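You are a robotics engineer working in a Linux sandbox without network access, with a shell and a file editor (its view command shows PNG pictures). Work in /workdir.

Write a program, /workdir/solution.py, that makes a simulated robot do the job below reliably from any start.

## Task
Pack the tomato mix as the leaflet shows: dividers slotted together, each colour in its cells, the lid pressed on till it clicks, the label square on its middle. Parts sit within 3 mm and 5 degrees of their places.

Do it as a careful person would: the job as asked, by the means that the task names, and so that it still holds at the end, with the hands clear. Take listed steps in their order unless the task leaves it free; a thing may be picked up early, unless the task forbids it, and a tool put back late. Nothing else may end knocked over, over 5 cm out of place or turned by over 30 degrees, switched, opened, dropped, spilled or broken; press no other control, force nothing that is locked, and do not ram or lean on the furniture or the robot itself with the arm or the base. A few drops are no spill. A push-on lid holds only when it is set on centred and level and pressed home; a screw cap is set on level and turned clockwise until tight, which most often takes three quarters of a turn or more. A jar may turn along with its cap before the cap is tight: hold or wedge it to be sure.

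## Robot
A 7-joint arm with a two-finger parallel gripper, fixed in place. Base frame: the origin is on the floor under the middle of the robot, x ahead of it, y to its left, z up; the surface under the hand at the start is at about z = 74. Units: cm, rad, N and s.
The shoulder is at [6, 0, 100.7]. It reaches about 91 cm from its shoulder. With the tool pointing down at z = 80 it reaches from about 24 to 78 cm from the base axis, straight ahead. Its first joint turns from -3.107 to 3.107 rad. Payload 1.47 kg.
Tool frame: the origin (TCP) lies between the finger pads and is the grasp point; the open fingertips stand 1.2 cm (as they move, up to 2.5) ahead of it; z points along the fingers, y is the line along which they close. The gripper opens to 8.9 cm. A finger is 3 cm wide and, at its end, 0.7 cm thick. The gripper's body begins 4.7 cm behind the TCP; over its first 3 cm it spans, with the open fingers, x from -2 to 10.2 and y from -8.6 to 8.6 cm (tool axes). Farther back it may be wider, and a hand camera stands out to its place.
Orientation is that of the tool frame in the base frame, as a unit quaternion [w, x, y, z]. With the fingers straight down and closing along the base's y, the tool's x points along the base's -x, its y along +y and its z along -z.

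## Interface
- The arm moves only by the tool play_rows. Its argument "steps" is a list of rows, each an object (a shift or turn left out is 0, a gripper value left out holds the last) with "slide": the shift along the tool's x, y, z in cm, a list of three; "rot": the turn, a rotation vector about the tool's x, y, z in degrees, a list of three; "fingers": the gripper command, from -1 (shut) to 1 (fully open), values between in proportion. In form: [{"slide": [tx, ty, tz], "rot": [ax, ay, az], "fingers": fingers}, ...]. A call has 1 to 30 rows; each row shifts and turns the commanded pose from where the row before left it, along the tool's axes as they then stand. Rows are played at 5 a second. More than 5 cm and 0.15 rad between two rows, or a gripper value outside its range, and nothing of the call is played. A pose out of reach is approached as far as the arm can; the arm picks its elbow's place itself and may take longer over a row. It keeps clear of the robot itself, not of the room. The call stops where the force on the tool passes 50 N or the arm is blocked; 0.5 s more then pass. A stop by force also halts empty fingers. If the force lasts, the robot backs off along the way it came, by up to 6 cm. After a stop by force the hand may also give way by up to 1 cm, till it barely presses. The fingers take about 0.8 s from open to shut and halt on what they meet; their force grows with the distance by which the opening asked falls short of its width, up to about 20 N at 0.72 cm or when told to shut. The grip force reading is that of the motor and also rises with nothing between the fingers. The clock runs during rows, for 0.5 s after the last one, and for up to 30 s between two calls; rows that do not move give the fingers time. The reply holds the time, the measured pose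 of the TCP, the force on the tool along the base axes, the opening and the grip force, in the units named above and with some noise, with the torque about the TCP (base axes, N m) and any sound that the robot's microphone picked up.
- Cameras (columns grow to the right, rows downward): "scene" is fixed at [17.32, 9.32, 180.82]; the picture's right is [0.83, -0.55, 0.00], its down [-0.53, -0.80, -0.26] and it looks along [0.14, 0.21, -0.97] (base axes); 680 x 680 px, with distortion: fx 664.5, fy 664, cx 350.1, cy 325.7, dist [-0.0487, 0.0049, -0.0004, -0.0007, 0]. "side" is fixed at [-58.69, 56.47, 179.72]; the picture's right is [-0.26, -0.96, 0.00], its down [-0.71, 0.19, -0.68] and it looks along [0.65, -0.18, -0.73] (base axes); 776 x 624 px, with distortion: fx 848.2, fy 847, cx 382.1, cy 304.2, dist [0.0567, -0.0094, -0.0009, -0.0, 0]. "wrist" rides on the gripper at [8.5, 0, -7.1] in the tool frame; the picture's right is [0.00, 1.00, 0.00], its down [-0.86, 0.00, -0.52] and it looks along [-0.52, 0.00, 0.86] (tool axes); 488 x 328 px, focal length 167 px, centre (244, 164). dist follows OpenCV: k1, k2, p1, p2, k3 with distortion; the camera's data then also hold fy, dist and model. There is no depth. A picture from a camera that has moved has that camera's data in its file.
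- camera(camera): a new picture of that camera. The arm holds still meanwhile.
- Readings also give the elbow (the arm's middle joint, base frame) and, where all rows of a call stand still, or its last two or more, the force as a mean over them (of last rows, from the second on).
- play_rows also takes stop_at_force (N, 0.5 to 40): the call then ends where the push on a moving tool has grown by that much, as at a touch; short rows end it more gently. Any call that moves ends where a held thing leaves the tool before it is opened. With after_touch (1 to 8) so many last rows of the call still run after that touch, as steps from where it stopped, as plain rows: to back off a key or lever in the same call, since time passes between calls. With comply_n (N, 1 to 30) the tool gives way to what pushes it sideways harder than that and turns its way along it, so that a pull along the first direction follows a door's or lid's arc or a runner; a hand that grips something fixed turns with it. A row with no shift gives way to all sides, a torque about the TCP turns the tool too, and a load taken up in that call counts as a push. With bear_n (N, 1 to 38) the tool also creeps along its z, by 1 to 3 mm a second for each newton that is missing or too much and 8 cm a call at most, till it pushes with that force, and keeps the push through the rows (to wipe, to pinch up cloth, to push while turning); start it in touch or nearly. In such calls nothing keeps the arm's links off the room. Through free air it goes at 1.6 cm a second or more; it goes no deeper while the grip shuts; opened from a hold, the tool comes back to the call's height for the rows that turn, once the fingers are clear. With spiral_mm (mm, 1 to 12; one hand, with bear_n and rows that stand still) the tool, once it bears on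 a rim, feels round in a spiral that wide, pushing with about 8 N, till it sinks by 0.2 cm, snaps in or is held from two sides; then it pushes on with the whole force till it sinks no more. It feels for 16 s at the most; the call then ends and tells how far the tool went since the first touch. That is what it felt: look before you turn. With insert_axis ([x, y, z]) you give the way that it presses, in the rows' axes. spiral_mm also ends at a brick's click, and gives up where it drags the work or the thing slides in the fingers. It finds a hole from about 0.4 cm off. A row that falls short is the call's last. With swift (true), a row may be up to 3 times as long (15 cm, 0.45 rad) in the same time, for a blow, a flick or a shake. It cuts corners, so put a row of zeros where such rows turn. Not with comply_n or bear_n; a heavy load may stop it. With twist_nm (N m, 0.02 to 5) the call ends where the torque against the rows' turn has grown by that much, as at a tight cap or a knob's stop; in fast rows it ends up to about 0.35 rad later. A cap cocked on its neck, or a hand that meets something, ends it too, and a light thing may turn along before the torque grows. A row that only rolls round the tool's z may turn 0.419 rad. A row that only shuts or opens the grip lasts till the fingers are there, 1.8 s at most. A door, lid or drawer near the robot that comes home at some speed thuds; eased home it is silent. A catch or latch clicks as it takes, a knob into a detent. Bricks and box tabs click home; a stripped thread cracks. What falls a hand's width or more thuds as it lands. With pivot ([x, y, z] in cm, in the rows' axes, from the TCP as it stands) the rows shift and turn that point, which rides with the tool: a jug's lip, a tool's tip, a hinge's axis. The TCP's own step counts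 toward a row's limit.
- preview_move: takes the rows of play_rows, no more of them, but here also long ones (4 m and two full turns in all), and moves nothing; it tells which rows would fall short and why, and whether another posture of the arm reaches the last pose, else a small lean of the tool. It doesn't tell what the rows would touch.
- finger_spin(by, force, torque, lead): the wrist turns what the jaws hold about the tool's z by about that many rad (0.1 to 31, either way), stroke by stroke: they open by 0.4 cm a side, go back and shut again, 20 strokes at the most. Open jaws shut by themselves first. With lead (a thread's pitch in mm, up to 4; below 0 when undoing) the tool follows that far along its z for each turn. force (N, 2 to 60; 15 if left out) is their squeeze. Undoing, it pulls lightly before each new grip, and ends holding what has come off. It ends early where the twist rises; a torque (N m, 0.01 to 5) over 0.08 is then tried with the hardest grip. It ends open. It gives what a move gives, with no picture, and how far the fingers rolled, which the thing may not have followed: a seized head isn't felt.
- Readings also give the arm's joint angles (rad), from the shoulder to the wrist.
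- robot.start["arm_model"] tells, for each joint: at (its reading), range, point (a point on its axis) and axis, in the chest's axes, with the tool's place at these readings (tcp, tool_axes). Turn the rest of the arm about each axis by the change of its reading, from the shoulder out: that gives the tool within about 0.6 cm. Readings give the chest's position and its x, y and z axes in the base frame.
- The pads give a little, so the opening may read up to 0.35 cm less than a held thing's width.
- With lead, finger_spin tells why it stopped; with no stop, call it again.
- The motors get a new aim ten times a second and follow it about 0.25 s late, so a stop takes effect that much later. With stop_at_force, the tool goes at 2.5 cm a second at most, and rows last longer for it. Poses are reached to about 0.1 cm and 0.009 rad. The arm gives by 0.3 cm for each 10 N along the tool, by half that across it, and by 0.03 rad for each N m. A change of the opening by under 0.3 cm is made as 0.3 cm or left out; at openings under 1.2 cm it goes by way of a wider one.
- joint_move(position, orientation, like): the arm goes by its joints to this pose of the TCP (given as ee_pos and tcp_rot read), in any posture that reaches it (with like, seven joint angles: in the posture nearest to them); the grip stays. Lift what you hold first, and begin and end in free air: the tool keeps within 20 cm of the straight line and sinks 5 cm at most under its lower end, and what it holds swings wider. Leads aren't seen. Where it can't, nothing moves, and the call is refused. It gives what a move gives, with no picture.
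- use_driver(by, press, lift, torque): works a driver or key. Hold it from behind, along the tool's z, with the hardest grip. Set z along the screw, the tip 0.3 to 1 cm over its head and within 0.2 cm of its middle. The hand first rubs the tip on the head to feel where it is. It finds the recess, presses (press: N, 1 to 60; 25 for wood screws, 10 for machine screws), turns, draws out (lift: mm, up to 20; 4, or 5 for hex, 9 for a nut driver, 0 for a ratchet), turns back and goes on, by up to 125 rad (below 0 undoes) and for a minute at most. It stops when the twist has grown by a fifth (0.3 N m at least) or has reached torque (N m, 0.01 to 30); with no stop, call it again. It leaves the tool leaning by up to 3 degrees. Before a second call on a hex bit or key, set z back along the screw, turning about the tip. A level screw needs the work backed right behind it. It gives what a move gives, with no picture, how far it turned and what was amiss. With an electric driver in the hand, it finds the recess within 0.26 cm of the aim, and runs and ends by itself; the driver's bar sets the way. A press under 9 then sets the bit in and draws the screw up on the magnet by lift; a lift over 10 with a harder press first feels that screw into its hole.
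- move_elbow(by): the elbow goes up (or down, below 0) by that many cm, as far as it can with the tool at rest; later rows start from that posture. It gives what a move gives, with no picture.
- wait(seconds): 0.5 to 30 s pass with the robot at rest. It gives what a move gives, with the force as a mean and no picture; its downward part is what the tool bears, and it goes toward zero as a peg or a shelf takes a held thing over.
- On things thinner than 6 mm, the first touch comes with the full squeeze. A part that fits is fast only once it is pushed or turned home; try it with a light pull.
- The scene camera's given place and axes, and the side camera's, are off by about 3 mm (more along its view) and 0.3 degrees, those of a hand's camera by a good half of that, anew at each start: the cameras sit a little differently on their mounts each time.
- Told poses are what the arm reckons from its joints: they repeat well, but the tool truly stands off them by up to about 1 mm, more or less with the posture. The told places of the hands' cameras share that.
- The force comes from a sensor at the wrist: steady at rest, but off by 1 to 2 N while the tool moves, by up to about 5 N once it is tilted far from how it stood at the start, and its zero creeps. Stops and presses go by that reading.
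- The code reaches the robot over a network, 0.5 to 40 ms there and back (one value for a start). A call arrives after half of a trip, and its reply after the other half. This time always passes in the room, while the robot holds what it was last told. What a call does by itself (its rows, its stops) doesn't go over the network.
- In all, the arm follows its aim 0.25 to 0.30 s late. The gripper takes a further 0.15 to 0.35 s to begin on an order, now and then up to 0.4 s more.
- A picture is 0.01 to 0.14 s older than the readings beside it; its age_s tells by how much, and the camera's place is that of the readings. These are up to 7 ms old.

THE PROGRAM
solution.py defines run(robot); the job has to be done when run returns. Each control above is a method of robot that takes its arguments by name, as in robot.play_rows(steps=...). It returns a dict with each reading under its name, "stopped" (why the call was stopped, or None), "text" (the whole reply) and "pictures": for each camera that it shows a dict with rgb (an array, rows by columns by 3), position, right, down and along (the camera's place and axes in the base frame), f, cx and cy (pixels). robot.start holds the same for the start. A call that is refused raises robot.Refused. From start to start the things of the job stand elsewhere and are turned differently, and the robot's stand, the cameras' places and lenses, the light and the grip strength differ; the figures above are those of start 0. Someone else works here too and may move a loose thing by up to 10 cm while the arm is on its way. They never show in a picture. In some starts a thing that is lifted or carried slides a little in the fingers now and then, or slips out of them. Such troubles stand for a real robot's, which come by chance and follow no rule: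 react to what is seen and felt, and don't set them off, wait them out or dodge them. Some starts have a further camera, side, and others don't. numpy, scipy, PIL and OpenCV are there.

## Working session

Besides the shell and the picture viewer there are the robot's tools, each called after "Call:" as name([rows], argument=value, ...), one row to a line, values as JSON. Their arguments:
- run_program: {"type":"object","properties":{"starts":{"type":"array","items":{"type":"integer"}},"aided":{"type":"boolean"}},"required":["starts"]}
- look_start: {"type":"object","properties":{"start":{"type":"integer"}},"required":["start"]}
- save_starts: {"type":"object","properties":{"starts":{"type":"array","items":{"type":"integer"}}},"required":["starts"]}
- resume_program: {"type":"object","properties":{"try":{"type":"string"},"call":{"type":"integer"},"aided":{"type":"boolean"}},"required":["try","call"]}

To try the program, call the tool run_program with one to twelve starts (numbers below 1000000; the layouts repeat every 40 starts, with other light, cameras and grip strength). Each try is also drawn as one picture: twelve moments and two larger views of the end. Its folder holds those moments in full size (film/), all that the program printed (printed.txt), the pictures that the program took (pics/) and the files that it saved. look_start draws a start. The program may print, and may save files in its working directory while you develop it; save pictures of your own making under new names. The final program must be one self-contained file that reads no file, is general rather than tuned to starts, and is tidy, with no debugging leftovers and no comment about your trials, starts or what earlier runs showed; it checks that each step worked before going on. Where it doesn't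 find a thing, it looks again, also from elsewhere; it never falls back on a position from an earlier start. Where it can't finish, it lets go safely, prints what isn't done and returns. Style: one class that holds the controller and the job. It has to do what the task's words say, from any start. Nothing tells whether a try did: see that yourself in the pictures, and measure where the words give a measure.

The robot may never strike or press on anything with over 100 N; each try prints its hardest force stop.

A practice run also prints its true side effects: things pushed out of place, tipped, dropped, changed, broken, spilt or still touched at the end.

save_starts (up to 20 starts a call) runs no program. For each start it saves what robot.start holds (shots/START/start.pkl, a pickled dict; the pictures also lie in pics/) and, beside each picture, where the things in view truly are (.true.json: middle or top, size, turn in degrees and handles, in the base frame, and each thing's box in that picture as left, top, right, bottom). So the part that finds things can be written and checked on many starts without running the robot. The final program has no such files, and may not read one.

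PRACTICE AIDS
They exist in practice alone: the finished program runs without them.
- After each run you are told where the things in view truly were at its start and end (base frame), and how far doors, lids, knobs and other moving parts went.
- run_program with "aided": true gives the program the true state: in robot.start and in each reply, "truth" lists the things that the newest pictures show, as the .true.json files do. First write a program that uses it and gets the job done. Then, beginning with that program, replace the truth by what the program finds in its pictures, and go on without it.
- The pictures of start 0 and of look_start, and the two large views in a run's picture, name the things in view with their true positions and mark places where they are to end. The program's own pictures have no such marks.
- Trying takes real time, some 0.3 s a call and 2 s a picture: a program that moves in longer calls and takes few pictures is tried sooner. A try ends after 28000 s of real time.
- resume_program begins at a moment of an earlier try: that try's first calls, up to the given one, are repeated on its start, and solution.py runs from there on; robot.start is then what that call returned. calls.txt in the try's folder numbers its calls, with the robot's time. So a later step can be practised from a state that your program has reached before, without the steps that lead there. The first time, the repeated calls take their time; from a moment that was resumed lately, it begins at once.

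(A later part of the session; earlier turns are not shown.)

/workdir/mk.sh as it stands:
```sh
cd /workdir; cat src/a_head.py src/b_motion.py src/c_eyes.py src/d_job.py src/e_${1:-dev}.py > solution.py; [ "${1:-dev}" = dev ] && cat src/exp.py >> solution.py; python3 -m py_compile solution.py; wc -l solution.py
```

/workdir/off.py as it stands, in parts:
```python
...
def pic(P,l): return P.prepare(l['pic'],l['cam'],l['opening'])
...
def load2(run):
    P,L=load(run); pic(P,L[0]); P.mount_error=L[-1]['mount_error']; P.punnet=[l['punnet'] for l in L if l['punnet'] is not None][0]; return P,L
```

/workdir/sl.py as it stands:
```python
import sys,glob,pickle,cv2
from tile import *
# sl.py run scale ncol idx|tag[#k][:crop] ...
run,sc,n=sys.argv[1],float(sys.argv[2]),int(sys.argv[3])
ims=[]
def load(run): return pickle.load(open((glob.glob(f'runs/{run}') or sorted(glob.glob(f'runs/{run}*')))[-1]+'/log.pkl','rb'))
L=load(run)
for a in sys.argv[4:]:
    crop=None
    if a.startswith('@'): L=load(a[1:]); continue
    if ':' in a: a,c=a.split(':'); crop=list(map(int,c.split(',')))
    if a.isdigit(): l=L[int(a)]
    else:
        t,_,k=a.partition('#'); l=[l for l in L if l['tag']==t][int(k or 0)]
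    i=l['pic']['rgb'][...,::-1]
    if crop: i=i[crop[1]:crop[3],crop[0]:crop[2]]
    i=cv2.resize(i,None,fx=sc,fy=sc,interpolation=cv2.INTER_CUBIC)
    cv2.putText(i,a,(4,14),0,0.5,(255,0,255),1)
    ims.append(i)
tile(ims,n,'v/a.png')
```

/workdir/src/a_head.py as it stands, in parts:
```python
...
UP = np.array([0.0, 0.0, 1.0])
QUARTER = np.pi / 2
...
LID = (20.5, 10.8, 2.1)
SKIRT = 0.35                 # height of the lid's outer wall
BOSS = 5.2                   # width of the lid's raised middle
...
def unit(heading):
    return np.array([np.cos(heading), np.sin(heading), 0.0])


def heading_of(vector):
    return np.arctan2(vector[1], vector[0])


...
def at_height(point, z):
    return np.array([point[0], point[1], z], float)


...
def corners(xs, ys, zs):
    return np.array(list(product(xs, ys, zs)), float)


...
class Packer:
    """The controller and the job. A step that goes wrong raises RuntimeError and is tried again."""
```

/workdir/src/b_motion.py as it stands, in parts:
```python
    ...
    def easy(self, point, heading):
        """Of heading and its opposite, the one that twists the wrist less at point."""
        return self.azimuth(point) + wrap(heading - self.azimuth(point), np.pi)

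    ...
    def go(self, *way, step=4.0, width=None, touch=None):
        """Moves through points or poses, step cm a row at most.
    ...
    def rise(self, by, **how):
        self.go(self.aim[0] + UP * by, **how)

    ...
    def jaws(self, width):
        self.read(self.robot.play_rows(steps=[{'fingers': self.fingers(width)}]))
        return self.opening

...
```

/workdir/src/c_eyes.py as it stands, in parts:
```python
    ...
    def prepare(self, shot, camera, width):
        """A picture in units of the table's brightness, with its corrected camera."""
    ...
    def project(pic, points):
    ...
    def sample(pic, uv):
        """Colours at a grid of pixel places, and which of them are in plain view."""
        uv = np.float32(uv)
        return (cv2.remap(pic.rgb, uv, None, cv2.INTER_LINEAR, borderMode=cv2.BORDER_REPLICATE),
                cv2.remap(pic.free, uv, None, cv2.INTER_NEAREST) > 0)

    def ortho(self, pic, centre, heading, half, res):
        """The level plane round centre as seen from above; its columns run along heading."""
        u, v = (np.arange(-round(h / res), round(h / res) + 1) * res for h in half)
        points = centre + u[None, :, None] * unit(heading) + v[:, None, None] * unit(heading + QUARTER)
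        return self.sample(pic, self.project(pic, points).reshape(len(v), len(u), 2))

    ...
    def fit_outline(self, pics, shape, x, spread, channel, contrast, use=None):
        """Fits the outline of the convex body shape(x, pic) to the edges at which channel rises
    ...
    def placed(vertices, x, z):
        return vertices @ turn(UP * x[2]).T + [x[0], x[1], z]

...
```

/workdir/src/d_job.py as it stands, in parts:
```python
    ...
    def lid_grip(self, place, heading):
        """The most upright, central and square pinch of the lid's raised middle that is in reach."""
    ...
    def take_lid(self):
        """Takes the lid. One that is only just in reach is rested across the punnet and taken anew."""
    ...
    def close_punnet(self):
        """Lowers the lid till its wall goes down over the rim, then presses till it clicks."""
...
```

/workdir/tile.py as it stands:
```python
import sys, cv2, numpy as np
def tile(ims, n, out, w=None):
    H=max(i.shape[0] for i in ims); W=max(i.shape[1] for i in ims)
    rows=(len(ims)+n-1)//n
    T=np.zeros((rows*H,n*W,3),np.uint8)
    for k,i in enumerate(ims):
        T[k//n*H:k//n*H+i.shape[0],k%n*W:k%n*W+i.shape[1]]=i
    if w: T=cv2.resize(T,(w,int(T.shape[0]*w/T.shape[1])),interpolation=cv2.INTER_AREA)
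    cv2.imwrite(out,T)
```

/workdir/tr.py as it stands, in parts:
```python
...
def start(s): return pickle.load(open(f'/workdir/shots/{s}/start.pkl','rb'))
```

View /workdir/v/a.png

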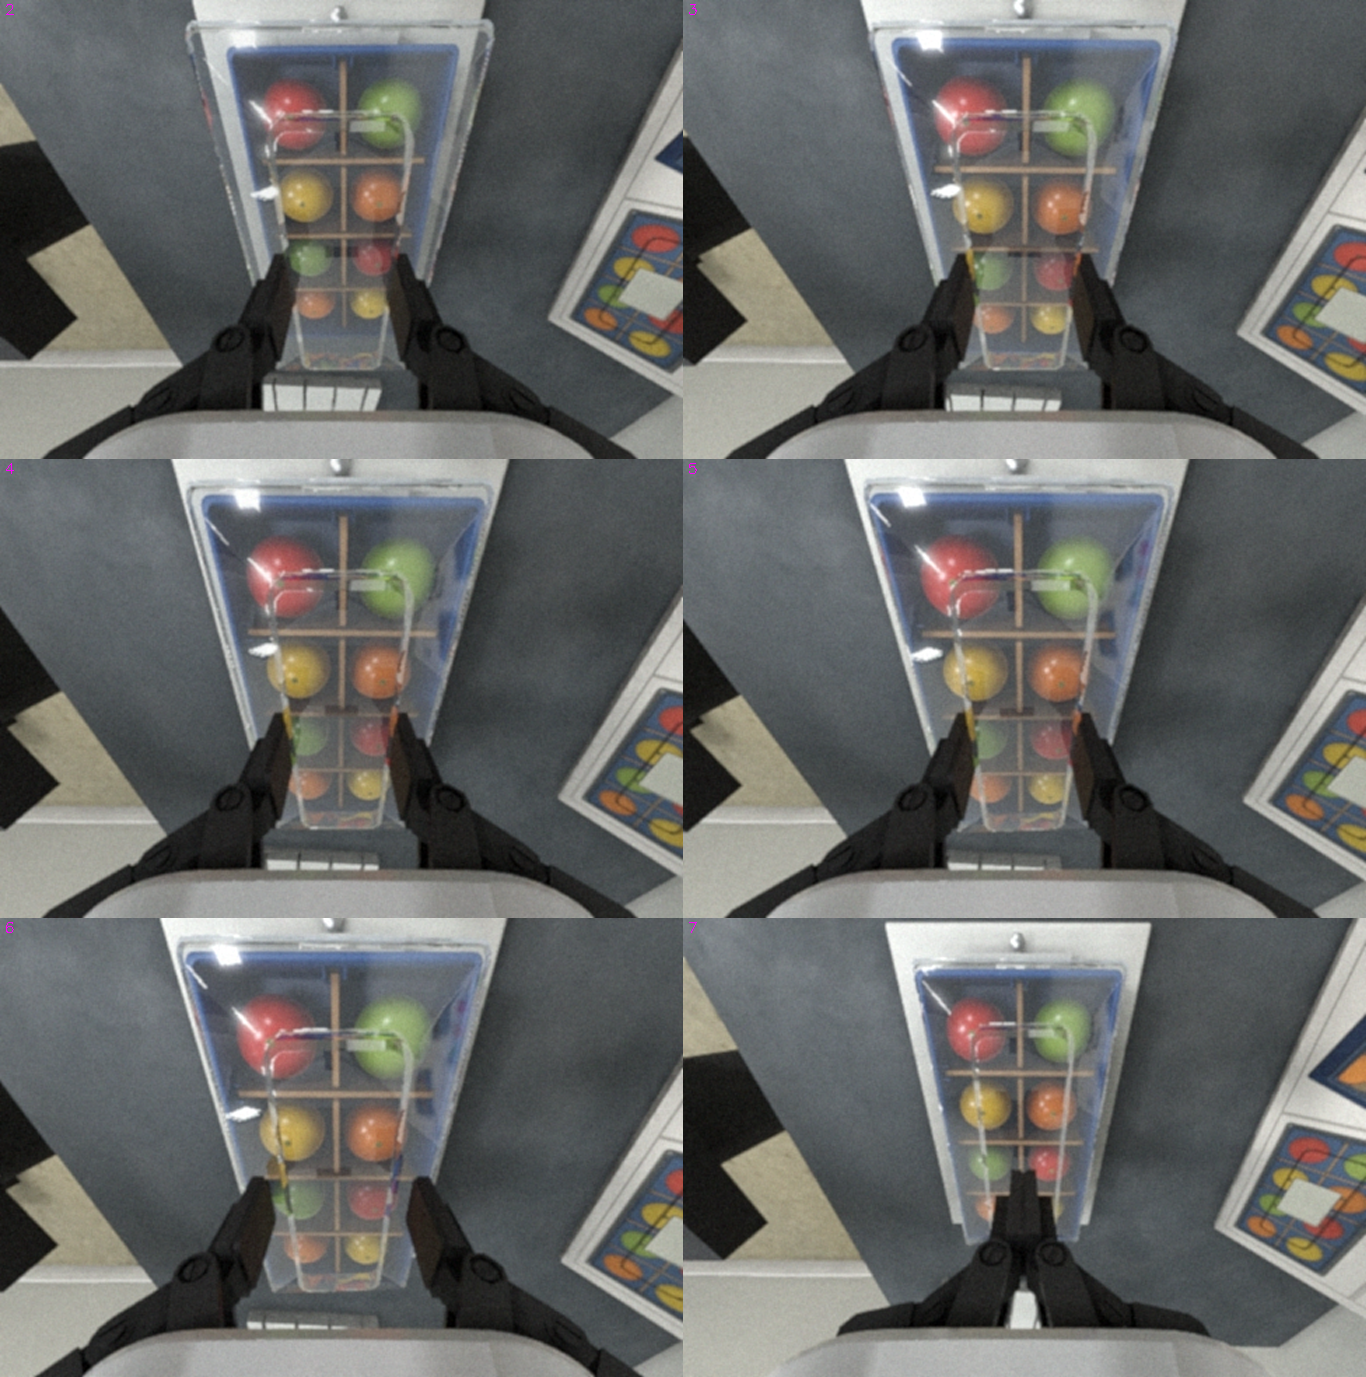

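```bash
cd /workdir; cat > t10.py <<'E'
from off import *
def width(P,l):
    p=pic(P,l); t=[t for t in l['truth'] if t['name']=='domed lid']
    if not t: return None
    t=t[0]; z=t['foot_top_z'][0]
    def shape(x,_): return P.placed(corners((-x[4]/2,x[4]/2),(-x[3]/2,x[3]/2),(0,SKIRT)),x,z)
    w0=LID[1]*min(1,l['opening']/BOSS) if l['opening']>3 else LID[1]
    x,sh=P.fit_outline([p],shape,[*t['centre'][:2],np.radians(t['yaw']),w0,LID[0]],[1,1,.1,1,1],lambda rgb: np.log(np.clip(rgb.mean(-1),.3,1.45)),.1)
    return x[3:].round(2),round(sh,2),z,t['tilt']
for run in sys.argv[1:]:
    P,L=load2(run); print(run)
    for i,l in enumerate(L):
        if l.get('step') in('lid',) or l['tag'] in('st','experiment','stick_label'):
            if l['cam']=='wrist' and l['tag']!='wide_views': print(' ',i,l['tag'],l['call'],l['opening'],l['p'].round(1),width(P,l))
E
python3 t10.py 025_start7 028_start7 025_start3 025_start8 024_start5 025_start31
```

```text
025_start7
  58 close_in 309 8.88 [ 77.1 -16.6  91.7] (array([10.91, 20.49]), np.float64(0.99), 74.0, 0)
  59 lift_lid 316 4.39 [ 79.4 -16.4  80.5] (array([ 8.68, 20.49]), np.float64(0.94), 76.8, 0)
  60 take_lid 324 8.83 [55.3  7.5 91.6] (array([10.58, 20.77]), np.float64(0.9), 78.6, 0)
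  61 lift_lid 331 5.04 [54.3  7.2 84.9] (array([10.42, 21.25]), np.float64(0.78), 81.6, 0)
  62 close_punnet 334 5.04 [55.4  7.6 84. ] (array([10.54, 21.1 ]), np.float64(0.56), 80.6, 1)
028_start7
  2 experiment 335 5.04 [55.4  7.5 84. ] (array([10.52, 21.05]), np.float64(0.56), 80.6, 1)
  3 st 338 5.04 [55.6  7.6 82.5] (array([10.49, 21.31]), np.float64(0.52), 79.1, 0)
  4 st 342 5.04 [55.6  7.7 82. ] (array([10.7 , 21.19]), np.float64(0.58), 78.6, 0)
  5 st 345 5.04 [55.9  7.6 81.6] (array([10.17, 21.8 ]), np.float64(0.35), 78.1, 2)
  6 st 348 6.84 [55.9  7.6 81.5] (array([11.1 , 21.43]), np.float64(0.48), 78.1, 2)
  7 st 352 0.0 [55.9  7.7 85.6] (array([12.12, 20.62]), np.float64(0.69), 78.1, 2)
  8 st 356 0.0 [55.9  7.6 83. ] (array([11.54, 20.6 ]), np.float64(0.65), 78.1, 2)
  9 st 359 0.0 [55.9  7.6 82.8] (array([10.48, 20.61]), np.float64(0.36), 77.8, 4)
  10 st 362 0.0 [55.9  7.6 87.7] (array([11.65, 20.65]), np.float64(0.36), 77.8, 4)
025_start3
  43 close_in 260 8.87 [ 58.7 -30.1  92. ] (array([10.88, 20.58]), np.float64(0.94), 74.0, 0)
  44 lift_lid 267 4.31 [ 58.  -30.   80.4] (array([ 8.89, 20.91]), np.float64(0.95), 76.9, 0)
  45 close_punnet 271 5.21 [45.5 -7.6 83.9] (array([10.85, 20.65]), np.float64(0.47), 80.5, 0)
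  46 stick_label 280 8.87 [45.5 -7.6 90. ] (array([10.95, 21.08]), np.float64(0.89), 77.9, 0)
  52 stick_label 305 0.04 [45.2 -7.7 85.5] (array([10.77, 20.61]), np.float64(0.3), 77.9, 0)
  53 stick_label 308 0.04 [45.3 -7.7 83. ] (array([10.94, 20.5 ]), np.float64(0.42), 77.9, 0)
025_start8
  53 close_in 303 8.88 [80.3 22.3 89.5] (array([10.76, 20.45]), np.float64(1.0), 74.0, 0)
  54 lift_lid 310 4.32 [87.9 23.6 80.5] (array([ 8.89, 20.56]), np.float64(0.99), 76.7, 1)
  55 take_lid 318 8.88 [55.3 37.6 91.5] (array([10.68, 20.51]), np.float64(0.98), 78.6, 0)
  56 lift_lid 325 5.21 [54.4 36.9 85. ] (array([10.66, 20.87]), np.float64(0.83), 81.6, 0)
  57 close_punnet 328 5.21 [55.2 37.6 84. ] (array([10.72, 20.48]), np.float64(0.73), 80.5, 0)
  58 stick_label 337 8.88 [55.3 37.6 89.9] (array([10.77, 20.9 ]), np.float64(0.91), 77.9, 0)
  64 stick_label 362 0.05 [55.  37.4 85.5] (array([10.54, 20.39]), np.float64(0.59), 77.9, 0)
  65 stick_label 365 0.05 [55.  37.5 82.8] (array([10.91, 20.55]), np.float64(0.55), 77.9, 0)
024_start5
  44 close_in 272 8.84 [63.  29.7 92. ] (array([10.85, 20.56]), np.float64(0.99), 74.0, 0)
  45 lift_lid 279 4.32 [62.3 29.6 80.4] (array([ 8.95, 20.96]), np.float64(0.92), 76.9, 0)
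  46 close_punnet 283 4.32 [33.8 37.6 84. ] (array([ 9.49, 20.31]), np.float64(0.53), 80.4, 0)
  47 stick_label 292 8.88 [33.9 37.8 89.9] (array([10.89, 20.99]), np.float64(0.86), 77.9, 0)
  53 stick_label 317 0.03 [33.6 37.5 85.5] (array([10.59, 20.63]), np.float64(0.29), 77.9, 0)
  54 stick_label 320 0.03 [33.7 37.5 83. ] (array([10.91, 20.6 ]), np.float64(0.51), 77.9, 0)
025_start31
```

```bash
cd /workdir; cat > src/exp.py <<'E'
RESUME = ('025_start7', 305)
def experiment(j):
    j.overview = j.prepare(j.log[1]['pic'], 'scene', 8.9)
    rd = j.read
    def read(r):
        print('[%d %.2f %.0fN z%.1f]' % (j.calls + 1, r['opening'], r['gripper_force'], r['ee_pos'][2]), end=''); return rd(r)
    j.read = read
    lift = j.lift_lid; n = [0]
    def lift_lid(place, heading):
        n[0] += 1
        if n[0] == 2:
            p, R, width, square = j.lid_grip(place, j.easy(place, heading))
            j.go((p + UP * 3.5, R), width=width); j.go((p, R), step=1)
            print('\ngauge'); j.jaws(4.85); j.jaws(6.8); j.read(j.robot.wait(seconds=5)); j.jaws(4.85); j.jaws(6.8); j.jaws(4.5); j.jaws(6.8); j.jaws(4.85); j.jaws(6.8);  print()
            j.rise(3.5)
        return lift(place, heading)
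    j.lift_lid = lift_lid
    j.take_lid()
    print('\naway')
    for dz in (1, 2, 3, 4): j.rise(dz); j.read(j.robot.wait(seconds=1))
    j.rise(-10); j.read(j.robot.wait(seconds=1))
E
sh mk.sh
```

```text
1240 solution.py
```

Call:
resume_program(try="025_start7", call=305, aided=true)

```text
start 7: the program ran to its end; ended at 466 s after 47 calls; force stops 0; side effects: mix lid is still touched; picture: runs/029_start7/film.png
truly, at the start (base frame, cm): long divider middle [57.8, -25.3, 76.1], turned -96.0 degrees; short divider middle [45.9, -24.1, 76.1], turned -96.0 degrees; short divider middle [49.8, -24.5, 76.1], turned -96.0 degrees; short divider middle [53.8, -24.9, 76.1], turned -96.0 degrees; cocktail tomato middle [51.0, 26.4, 76.0], turned -179.0 degrees; cocktail tomato middle [64.5, 33.4, 76.0], turned -132.0 degrees; cocktail tomato middle [44.1, 33.1, 76.0], turned -85.0 degrees; cocktail tomato middle [57.8, 26.5, 76.0], turned -38.0 degrees; cocktail tomato middle [64.6, 26.6, 76.0], turned 9.0 degrees; cocktail tomato middle [50.9, 33.2, 76.0], turned 56.0 degrees; cocktail tomato middle [57.7, 33.3, 76.0], turned 103.0 degrees; cocktail tomato middle [44.2, 26.3, 76.0], turned 150.0 degrees; tomato label middle [47.0, 52.0, 81.0], turned -118.0 degrees; domed lid middle [80.5, -17.4, 75.0], turned 91.0 degrees; cell punnet middle [55.5, 7.5, 76.6], turned -90.0 degrees; divider rack middle [51.8, -24.7, 74.7], turned -96.0 degrees
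truly, at the end (base frame, cm): long divider middle [55.7, 7.5, 76.5], turned 90.0 degrees; short divider middle [55.6, 2.7, 76.5], turned 0.0 degrees; short divider middle [55.6, 12.4, 76.5], turned 0.0 degrees; short divider middle [55.7, 7.5, 76.5], turned 0.0 degrees; cocktail tomato middle [53.0, 14.6, 76.6], turned 147.0 degrees; cocktail tomato middle [57.8, 0.4, 76.6], turned -162.0 degrees; cocktail tomato middle [53.1, 5.2, 76.6], turned -126.0 degrees; cocktail tomato middle [57.8, 9.8, 76.6], turned -68.0 degrees; cocktail tomato middle [58.2, 14.5, 76.6], turned -14.0 degrees; cocktail tomato middle [53.2, 0.3, 76.6], turned 20.0 degrees; cocktail tomato middle [58.0, 5.1, 76.6], turned 74.0 degrees; cocktail tomato middle [53.2, 9.9, 76.6], turned 112.0 degrees; tomato label middle [47.0, 52.0, 81.0], turned -118.0 degrees; domed lid middle [54.5, 7.3, 82.7], turned -176.0 degrees; cell punnet middle [55.6, 7.5, 76.6], turned -90.0 degrees; pulp tray middle [54.3, 29.9, 74.7], turned -89.0 degrees
][332 6.79 0N z81.9][333 5.08 6N z81.9][334 6.76 0N z81.9]
[335 6.76 0N z85.5]   lid r 50 lean 0 w 6.8 True[336 6.76 0N z85.4][337 6.76 0N z85.4][338 6.76 0N z81.9][339 5.08 28N z81.9][340 5.08 28N z84.9][341 5.08 28N z84.9]   held corr 0.00 err [-0.13  0.11 -0.03] tilt 0
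away
[343 5.08 28N z86.0][344 5.08 28N z85.9][345 5.08 28N z87.9][346 5.08 28N z88.0][347 5.08 28N z91.0][348 5.08 28N z90.9][349 5.08 28N z94.9][350 5.08 28N z94.9][351 5.08 28N z85.0][352 5.08 28N z85.0]t 465.8 calls 352 []
```

```bash
cd /workdir; grep -v '^ *$' runs/029*/printed.txt | cut -c1-1200
```

```text
[306 8.88 0N z91.7][307 8.88 0N z91.6]   lid r 77 lean 38 w 7.6 False[309 7.60 0N z81.1][310 7.60 0N z81.1][311 7.60 0N z77.6][312 4.51 24N z77.7][313 4.49 23N z80.6][314 4.49 23N z80.7]   held corr 0.00 err [-0.3  -0.    0.22] tilt 0[316 4.49 22N z84.4][317 5.28 28N z84.3][318 5.28 28N z82.3][319 5.28 28N z82.3]   take_lid touch 1.09[320 8.83 0N z82.3][321 8.83 0N z91.6][322 8.83 0N z91.6]   lid r 50 lean 0 w 6.8 True[324 6.76 0N z85.5][325 6.76 0N z82.0]
gauge
[326 5.08 5N z81.9][327 6.76 0N z81.9][328 6.76 0N z81.9][329 5.08 6N z81.9][330 6.76 0N z81.9][331 5.08 15N z81.9][332 6.79 0N z81.9][333 5.08 6N z81.9][334 6.76 0N z81.9]
[335 6.76 0N z85.5]   lid r 50 lean 0 w 6.8 True[336 6.76 0N z85.4][337 6.76 0N z85.4][338 6.76 0N z81.9][339 5.08 28N z81.9][340 5.08 28N z84.9][341 5.08 28N z84.9]   held corr 0.00 err [-0.13  0.11 -0.03] tilt 0
away
[343 5.08 28N z86.0][344 5.08 28N z85.9][345 5.08 28N z87.9][346 5.08 28N z88.0][347 5.08 28N z91.0][348 5.08 28N z90.9][349 5.08 28N z94.9][350 5.08 28N z94.9][351 5.08 28N z85.0][352 5.08 28N z85.0]t 465.8 calls 352 []
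```

```bash
cd /workdir; cat > src/exp.py <<'E'
RESUME = ('025_start7', 305)
def experiment(j):
    j.overview = j.prepare(j.log[1]['pic'], 'scene', 8.9)
    rd = j.read
    def read(r):
        print('[%d %.2f %.0fN z%.1f]' % (j.calls + 1, r['opening'], r['gripper_force'], r['ee_pos'][2]), end=''); return rd(r)
    j.read = read
    pinch = j.pinch; n = [0]
    def p2(p, R, width, squeeze, holds):
        n[0] += 1
        return pinch(p, R, width, 4.7 if n[0] == 1 else 0, holds)
    j.pinch = p2
    j.close_punnet()
E
sh mk.sh
```

```text
1232 solution.py
```

Call:
resume_program(try="025_start7", call=305, aided=true)

```text
start 7: the program ran to its end; ended at 449 s after 34 calls; force stops 0; side effects: none; picture: runs/030_start7/film.png
truly, at the start (base frame, cm): long divider middle [57.8, -25.3, 76.1], turned -96.0 degrees; short divider middle [45.9, -24.1, 76.1], turned -96.0 degrees; short divider middle [49.8, -24.5, 76.1], turned -96.0 degrees; short divider middle [53.8, -24.9, 76.1], turned -96.0 degrees; cocktail tomato middle [51.0, 26.4, 76.0], turned -179.0 degrees; cocktail tomato middle [64.5, 33.4, 76.0], turned -132.0 degrees; cocktail tomato middle [44.1, 33.1, 76.0], turned -85.0 degrees; cocktail tomato middle [57.8, 26.5, 76.0], turned -38.0 degrees; cocktail tomato middle [64.6, 26.6, 76.0], turned 9.0 degrees; cocktail tomato middle [50.9, 33.2, 76.0], turned 56.0 degrees; cocktail tomato middle [57.7, 33.3, 76.0], turned 103.0 degrees; cocktail tomato middle [44.2, 26.3, 76.0], turned 150.0 degrees; tomato label middle [47.0, 52.0, 81.0], turned -118.0 degrees; domed lid middle [80.5, -17.4, 75.0], turned 91.0 degrees; cell punnet middle [55.5, 7.5, 76.6], turned -90.0 degrees; divider rack middle [51.8, -24.7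, 74.7], turned -96.0 degrees
truly, at the end (base frame, cm): long divider middle [55.6, 7.6, 76.5], turned 90.0 degrees; short divider middle [55.6, 2.7, 76.5], turned 0.0 degrees; short divider middle [55.6, 12.4, 76.5], turned 0.0 degrees; short divider middle [55.6, 7.5, 76.5], turned 0.0 degrees; cocktail tomato middle [53.0, 14.6, 76.6], turned 147.0 degrees; cocktail tomato middle [57.8, 0.4, 76.6], turned -162.0 degrees; cocktail tomato middle [53.0, 5.2, 76.6], turned -126.0 degrees; cocktail tomato middle [57.8, 9.8, 76.6], turned -68.0 degrees; cocktail tomato middle [58.1, 14.6, 76.6], turned -14.0 degrees; cocktail tomato middle [53.2, 0.3, 76.6], turned 20.0 degrees; cocktail tomato middle [58.0, 5.1, 76.6], turned 74.0 degrees; cocktail tomato middle [53.2, 9.9, 76.6], turned 112.0 degrees; tomato label middle [47.0, 52.0, 81.0], turned -118.0 degrees; domed lid middle [55.6, 7.5, 79.0], turned -90.0 degrees; cell punnet middle [55.6, 7.5, 76.6], turned -90.0 degrees; pulp tray middle [54.3, 29.9, 74.7], turned -89.0 degrees
88 0N z91.6][322 8.88 0N z91.5]   lid r 50 lean 0 w 6.8 True[324 6.79 0N z85.5][325 6.79 0N z85.6][326 6.79 0N z82.0][327 5.21 28N z82.0][328 5.21 28N z85.0][329 5.21 27N z85.0]   held corr 0.00 err [-0.07  0.09  0.07] tilt 0[331 5.21 28N z84.1][332 5.21 28N z84.1]   held corr 0.00 err [0.06 0.03 0.04] tilt 0[334 5.21 28N z82.5][335 5.21 27N z81.5][336 5.21 28N z81.5]   close_punnet touch 78.08[337 5.21 28N z81.3]   heard snap call 337
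[338 6.79 0N z81.3][339 6.79 0N z87.3]t 449.2 calls 339 []
```

```bash
cd /workdir; grep -v '^ *$' runs/030*/printed.txt | cut -c1-1500; grep -h 'lid r' runs/02[45]*/printed.txt | cut -c1-330
```

```text
[306 8.88 0N z91.7][307 8.88 0N z91.7]   lid r 77 lean 38 w 7.6 False[309 7.60 0N z81.1][310 7.60 0N z81.1][311 7.60 0N z77.6][312 5.04 8N z77.6][313 4.92 5N z80.5][314 4.92 4N z80.6]   held corr 0.00 err [-0.29  0.01  0.15] tilt 1[316 4.92 5N z84.4][317 5.28 12N z84.2][318 5.40 17N z82.3][319 5.40 17N z82.3]   take_lid touch 1.09[320 8.88 0N z82.3][321 8.88 0N z91.6][322 8.88 0N z91.5]   lid r 50 lean 0 w 6.8 True[324 6.79 0N z85.5][325 6.79 0N z85.6][326 6.79 0N z82.0][327 5.21 28N z82.0][328 5.21 28N z85.0][329 5.21 27N z85.0]   held corr 0.00 err [-0.07  0.09  0.07] tilt 0[331 5.21 28N z84.1][332 5.21 28N z84.1]   held corr 0.00 err [0.06 0.03 0.04] tilt 0[334 5.21 28N z82.5][335 5.21 27N z81.5][336 5.21 28N z81.5]   close_punnet touch 78.08[337 5.21 28N z81.3]   heard snap call 337
[338 6.79 0N z81.3][339 6.79 0N z87.3]t 449.2 calls 339 []
   lid r 65 lean 0 w 6.8 True   held corr 0.00 err [ 0.05 -0.01  0.12] tilt 0   held corr 0.00 err [ 0.11 -0.03  0.13] tilt 0   close_punnet touch 78.02   heard snap call 287
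   lid r 61 lean 0 w 6.8 True   held corr 0.00 err [ 0.16 -0.01  0.11] tilt 0   held corr 0.00 err [ 0.17  0.   -0.02] tilt 0   close_punnet touch 78.03   heard snap call 275
   lid r 77 lean 38 w 7.6 False   held corr 0.00 err [-0.21 -0.01  0.07] tilt 0   take_lid touch 1.02   lid r 50 lean 0 w 6.8 True   held corr 0.00 err [-0.03  0.05 -0.02] tilt 0   held corr 0.00 err [ 0.08  0.08 -0.01] tilt 1   close_punnet touch 78.44   close_punnet touch 78.49   close_punnet touch 78.54   close_punnet touch 7
   lid r 87 lean 45 w 6.8 False   held corr 0.00 err [ 0.04 -0.05  0.24] tilt 1   take_lid touch 1.16   lid r 62 lean 0 w 6.8 True   held corr 0.00 err [-0.01 -0.02  0.05] tilt 0   held corr 0.00 err [ 0.1  -0.01  0.02] tilt 0   close_punnet touch 78.06   heard snap call 332
```

```bash
cd /workdir; cat > t11.py <<'E'
import pickle,json,glob,numpy as np,cv2
from tile import tile
from off import *
ims=[];S=set()
for s in range(40):
    st=pickle.load(open(f'shots/{s}/start.pkl','rb'))
    T={}
    for f in glob.glob(f'shots/{s}/**/*.true.json',recursive=True):
        d=json.load(open(f)); d=d if isinstance(d,list) else d.get('things',d)
        for t in d:
            T.setdefault(t['name'],t); S.add((t['name'],tuple(t.get('size',()))))
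print(sorted(S))
E
python3 t11.py; ls shots/0 shots/0/*; python3 - <<'E'
import pickle
L=pickle.load(open('/workdir/runs/025_start3/log.pkl','rb'))
print([(i,l['tag'],l['cam']) for i,l in enumerate(L)][:9])
E
python3 sl.py 025_start3 1.5 1 1
```

```text
[('cell punnet', (19.8, 10.0, 4.0)), ('cocktail tomato', (3.6, 3.4, 3.2)), ('divider rack', (15.0, 16.0, 1.5)), ('domed lid', (20.5, 10.8, 2.1)), ('leaflet', (42.0, 19.3, 26.5)), ('long divider', (19.0, 0.2, 3.0)), ('narrow label dispenser', (7.2, 12.0, 7.3)), ('pulp tray', (15.0, 29.0, 1.4)), ('short divider', (9.3, 0.2, 3.0)), ('tomato label', (6.0, 4.2, 0.0))]
shots/0/start.pkl

shots/0:
pics
start.pkl

shots/0/pics:
000_scene.json
000_scene.png
000_scene.true.json
000_side.json
000_side.png
000_side.true.json
000_wrist.json
000_wrist.png
000_wrist.true.json
[(0, 'find_punnet', 'wrist'), (1, 'wide_views', 'scene'), (2, 'find_punnet', 'wrist'), (3, 'find_punnet', 'wrist'), (4, 'find_punnet', 'wrist'), (5, 'find_punnet', 'wrist'), (6, 'close_in', 'wrist'), (7, 'close_in', 'wrist'), (8, 'set_divider', 'wrist')]
```

View /workdir/v/a.png

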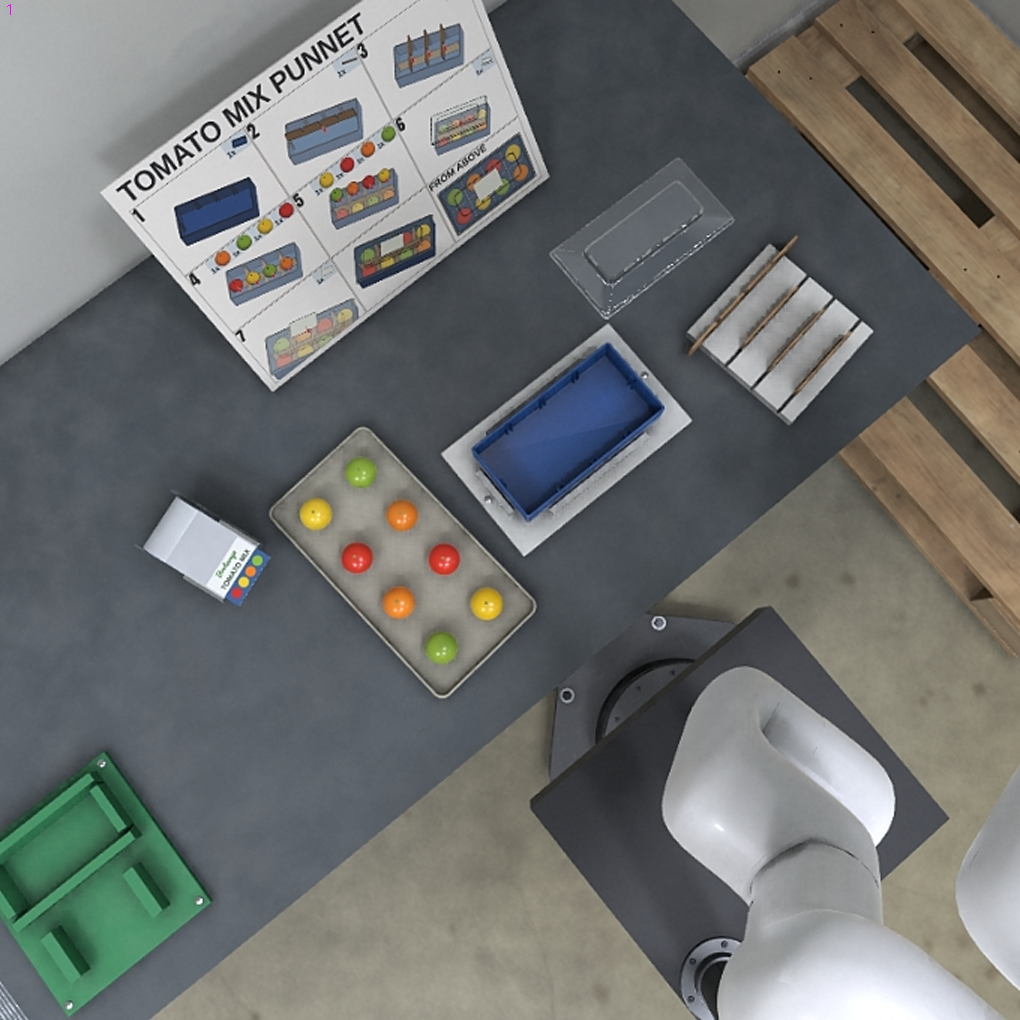

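```bash
cd /workdir; cat > t11.py <<'E'
import pickle,json,glob,numpy as np,cv2
from tile import tile
from off import *
ims=[]
for s in range(40):
    st=pickle.load(open(f'shots/{s}/start.pkl','rb'))
    best=None
    for cam in('scene','side'):
        if cam not in st['pictures']: continue
        d=json.load(open(f'shots/{s}/pics/000_{cam}.true.json')); d=d if isinstance(d,list) else d.get('things',d)
        T={t['name']:t for t in d}
        if s==0 and cam=='scene': print(T.get('leaflet'))
        if 'leaflet' in T: lf=T['leaflet']
    sh=st['pictures']['scene']; P=Packer(); P.gains={'scene':np.float32([1,1,1])}
    p=P.prepare(sh,'scene',8.9); c=np.array(lf['centre']); h=np.radians(lf['yaw'])
    if unit(h+QUARTER)@c<0: h+=np.pi
    up=unit(h+QUARTER)*np.sin(.55)+UP*np.cos(.55)
    u=np.arange(-22,22,.25); v=np.arange(7,-17,-.25)
    pts=c+u[None,:,None]*unit(h)+v[:,None,None]*up
    rgb,_=P.sample(p,P.project(p,pts).reshape(len(v),len(u),2))
    ims.append(np.uint8(np.clip(rgb,0,255))[...,::-1].copy())
tile(ims,8,'v/a.png')
E
python3 t11.py
```

```text
NoneTraceback (most recent call last):
  File "/workdir/t11.py", line 15, in <module>
    p=P.prepare(sh,'scene',8.9); c=np.array(lf['centre']); h=np.radians(lf['yaw'])
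                                            ^^
NameError: name 'lf' is not defined
```

View /workdir/v/a.png

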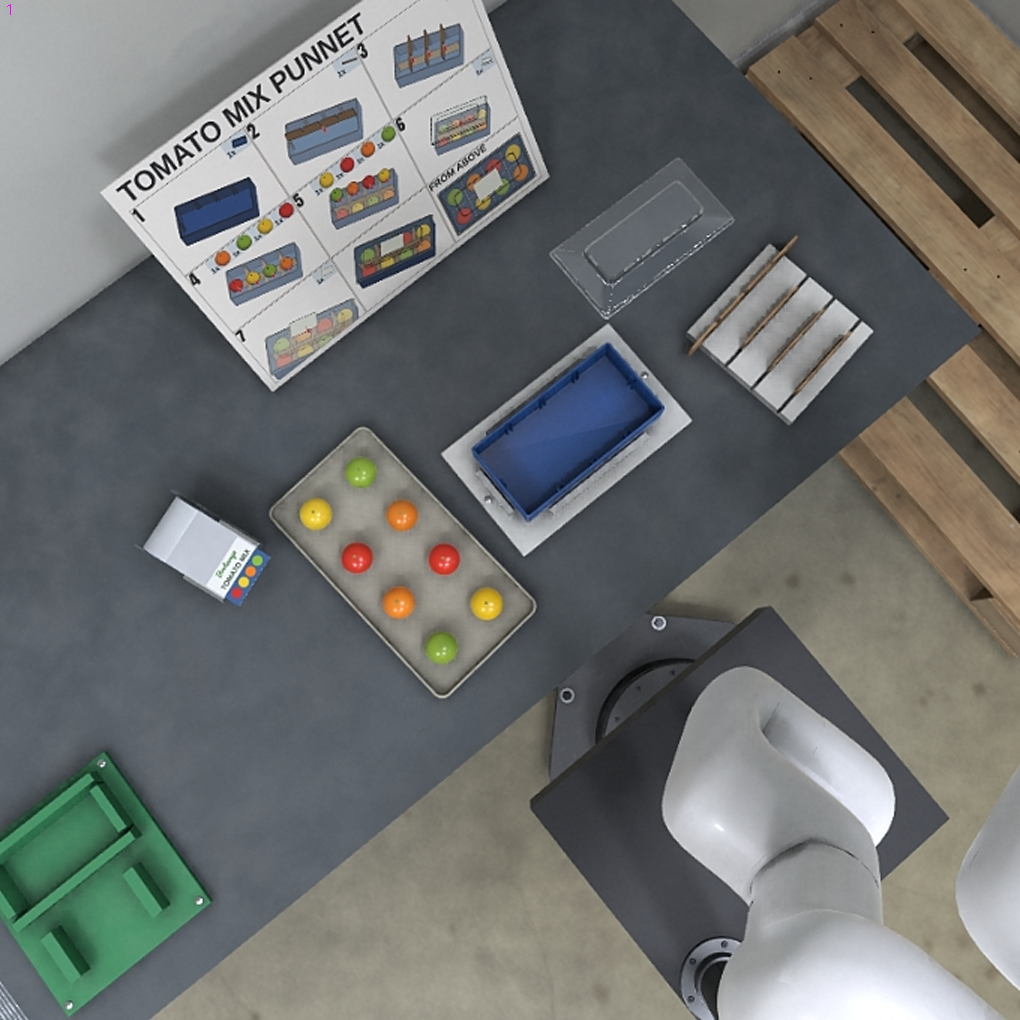

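```bash
cd /workdir; cat > t11.py <<'E'
import pickle,json,glob,numpy as np,cv2
from tile import tile
from off import *
ims=[]
for s in range(40):
    st=pickle.load(open(f'shots/{s}/start.pkl','rb')); T={}
    for f in glob.glob(f'shots/{s}/pics/*.true.json'):
        d=json.load(open(f)); d=d if isinstance(d,list) else d.get('things',d)
        T.update({t['name']:t for t in d})
    lf=T['cell punnet']
    sh=st['pictures']['scene']; P=Packer(); P.gains={'scene':np.float32([1,1,1])}
    p=P.prepare(sh,'scene',8.9); c=np.array(lf['centre']); h=np.radians(lf['yaw'])
    if unit(h+QUARTER)@c<0: h+=np.pi
    rgb,_=P.ortho(p,at_height(c,84)+32*unit(h+QUARTER)-5*unit(h),h,(33,20),.33)
    ims.append(np.uint8(np.clip(rgb,0,255))[::-1,:,::-1].copy())
tile(ims,7,'v/a.png')
E
python3 t11.py
```

```text
Traceback (most recent call last):
  File "/workdir/t11.py", line 10, in <module>
    lf=T['cell punnet']
       ~^^^^^^^^^^^^^^^
KeyError: 'cell punnet'
```

View /workdir/v/a.png

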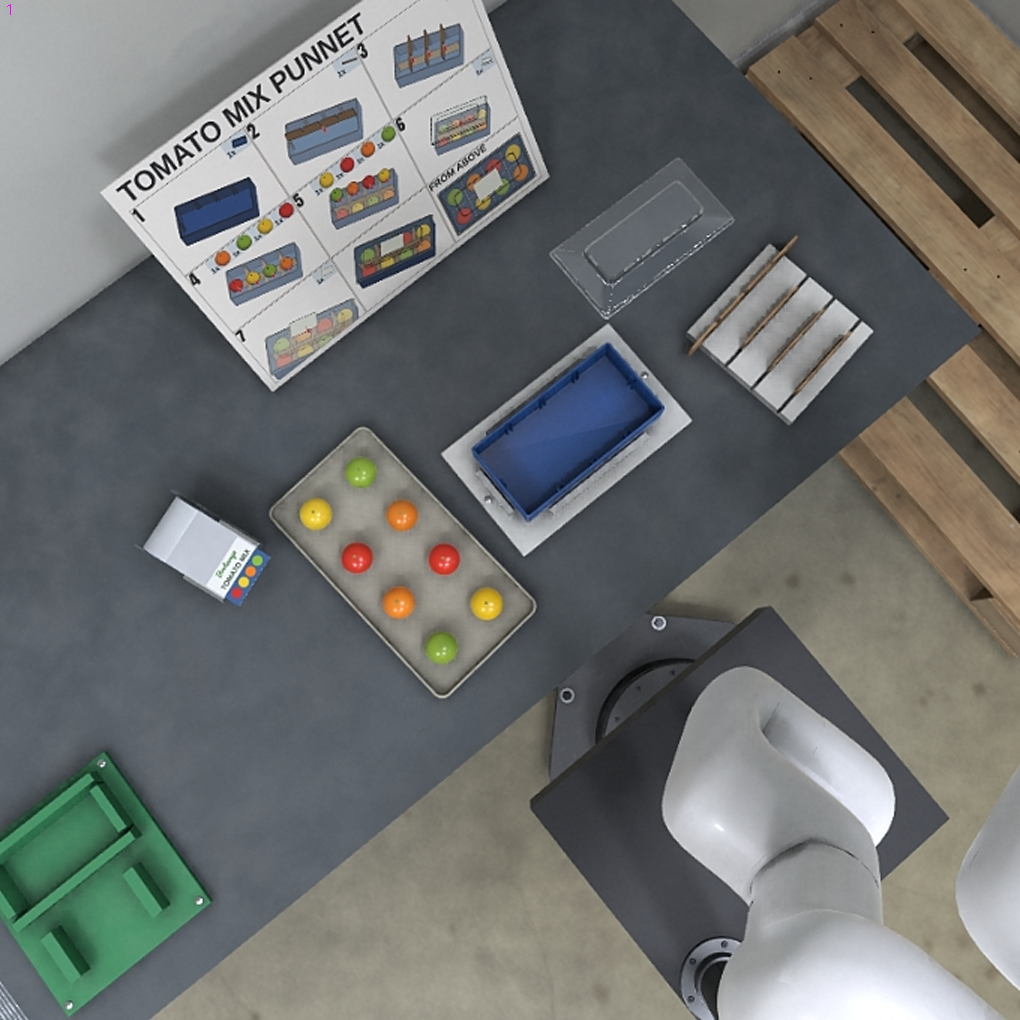

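```bash
cd /workdir; cat > t11.py <<'E'
import pickle,json,glob,numpy as np,cv2
from tile import tile
from off import *
ims=[]
for s in range(40):
    st=pickle.load(open(f'shots/{s}/start.pkl','rb')); T={}
    for f in glob.glob(f'shots/{s}/pics/*.true.json'):
        d=json.load(open(f)); d=d if isinstance(d,list) else d.get('things',d)
        T.update({t['name']:t for t in d})
    sh=st['pictures']['scene']; P=Packer(); P.gains={'scene':np.float32([1,1,1])}
    p=P.prepare(sh,'scene',8.9); o,a=np.array(sh['position']),np.array(sh['along']); c=o+a*(74-o[2])/a[2]
    h=heading_of(c)-QUARTER
    if 'cell punnet' in T:
        lf=T['cell punnet']; c=np.array(lf['centre']); h=np.radians(lf['yaw'])
        if unit(h+QUARTER)@c<0: h+=np.pi
    rgb,_=P.ortho(p,at_height(c,84)+30*unit(h+QUARTER)-5*unit(h),h,(33,20),.33)
    ims.append(np.uint8(np.clip(rgb,0,255))[::-1,:,::-1].copy())
tile(ims,7,'v/a.png'); print('ok')
E
python3 t11.py
```

```text
ok
```

View /workdir/v/a.png

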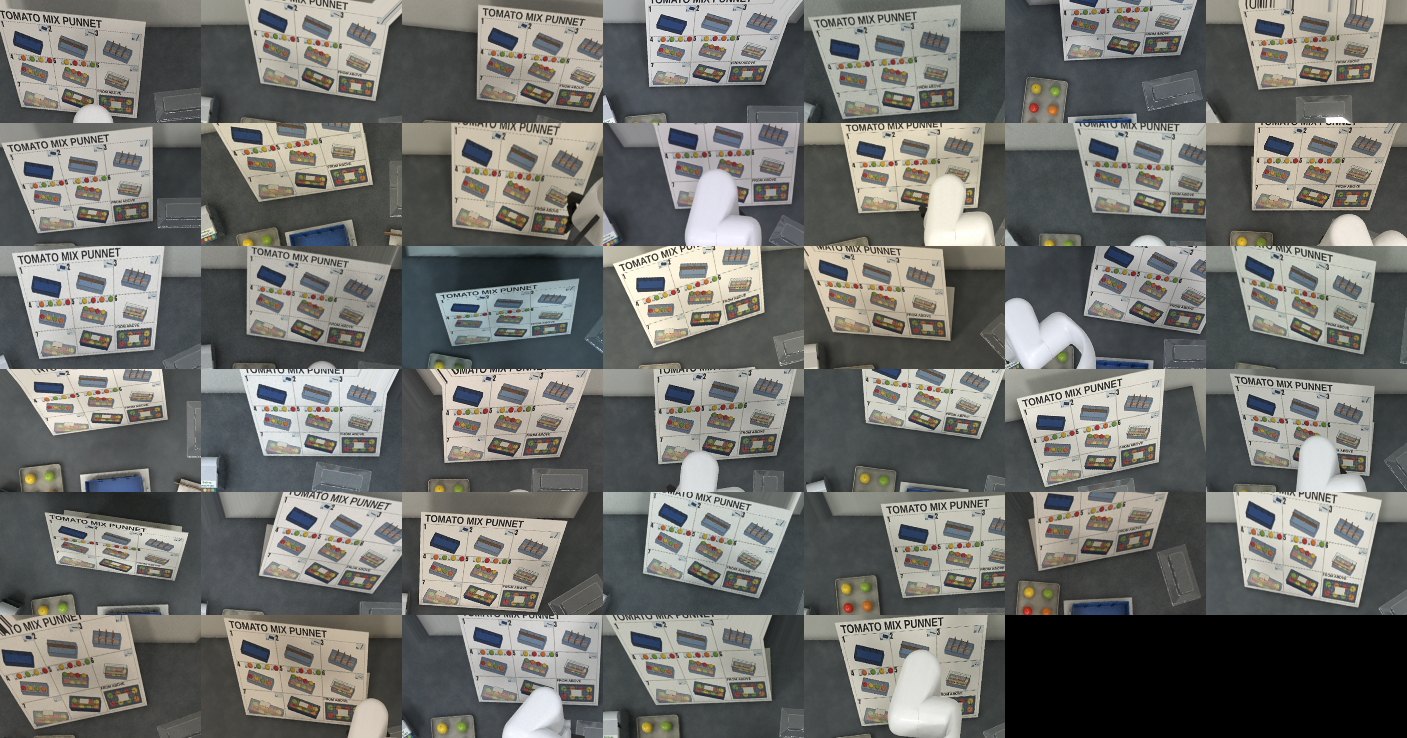

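```bash
cd /workdir; cat > t11.py <<'E'
import pickle,numpy as np,cv2
from tile import tile
L=pickle.load(open('runs/025_start3/log.pkl','rb')); ref=L[1]['pic']['rgb']
q=np.float32([[102,192],[436,-50],[549,175],[274,391]])/1.5
H=cv2.getPerspectiveTransform(q,np.float32([[0,0],[336,0],[336,240],[0,240]])); ref=cv2.warpPerspective(ref,H,(336,240))
S=cv2.SIFT_create(); k0,d0=S.detectAndCompute(ref,None); ims=[]
for s in range(40):
    st=pickle.load(open(f'shots/{s}/start.pkl','rb')); im=cv2.resize(st['pictures']['scene']['rgb'],None,fx=2,fy=2,interpolation=cv2.INTER_CUBIC)
    k,d=S.detectAndCompute(im,None); m=[a for a,b in cv2.BFMatcher().knnMatch(d0,d,k=2) if a.distance<.8*b.distance]
    H,_=cv2.findHomography(np.float32([k[a.trainIdx].pt for a in m]),np.float32([k0[a.queryIdx].pt for a in m]),cv2.RANSAC,3)
    ims.append(cv2.warpPerspective(im,H,(336,240))[95:170,0:225,::-1].copy())
tile(ims,6,'v/a.png'); print('ok')
E
python3 t11.py
```

```text
ok
```

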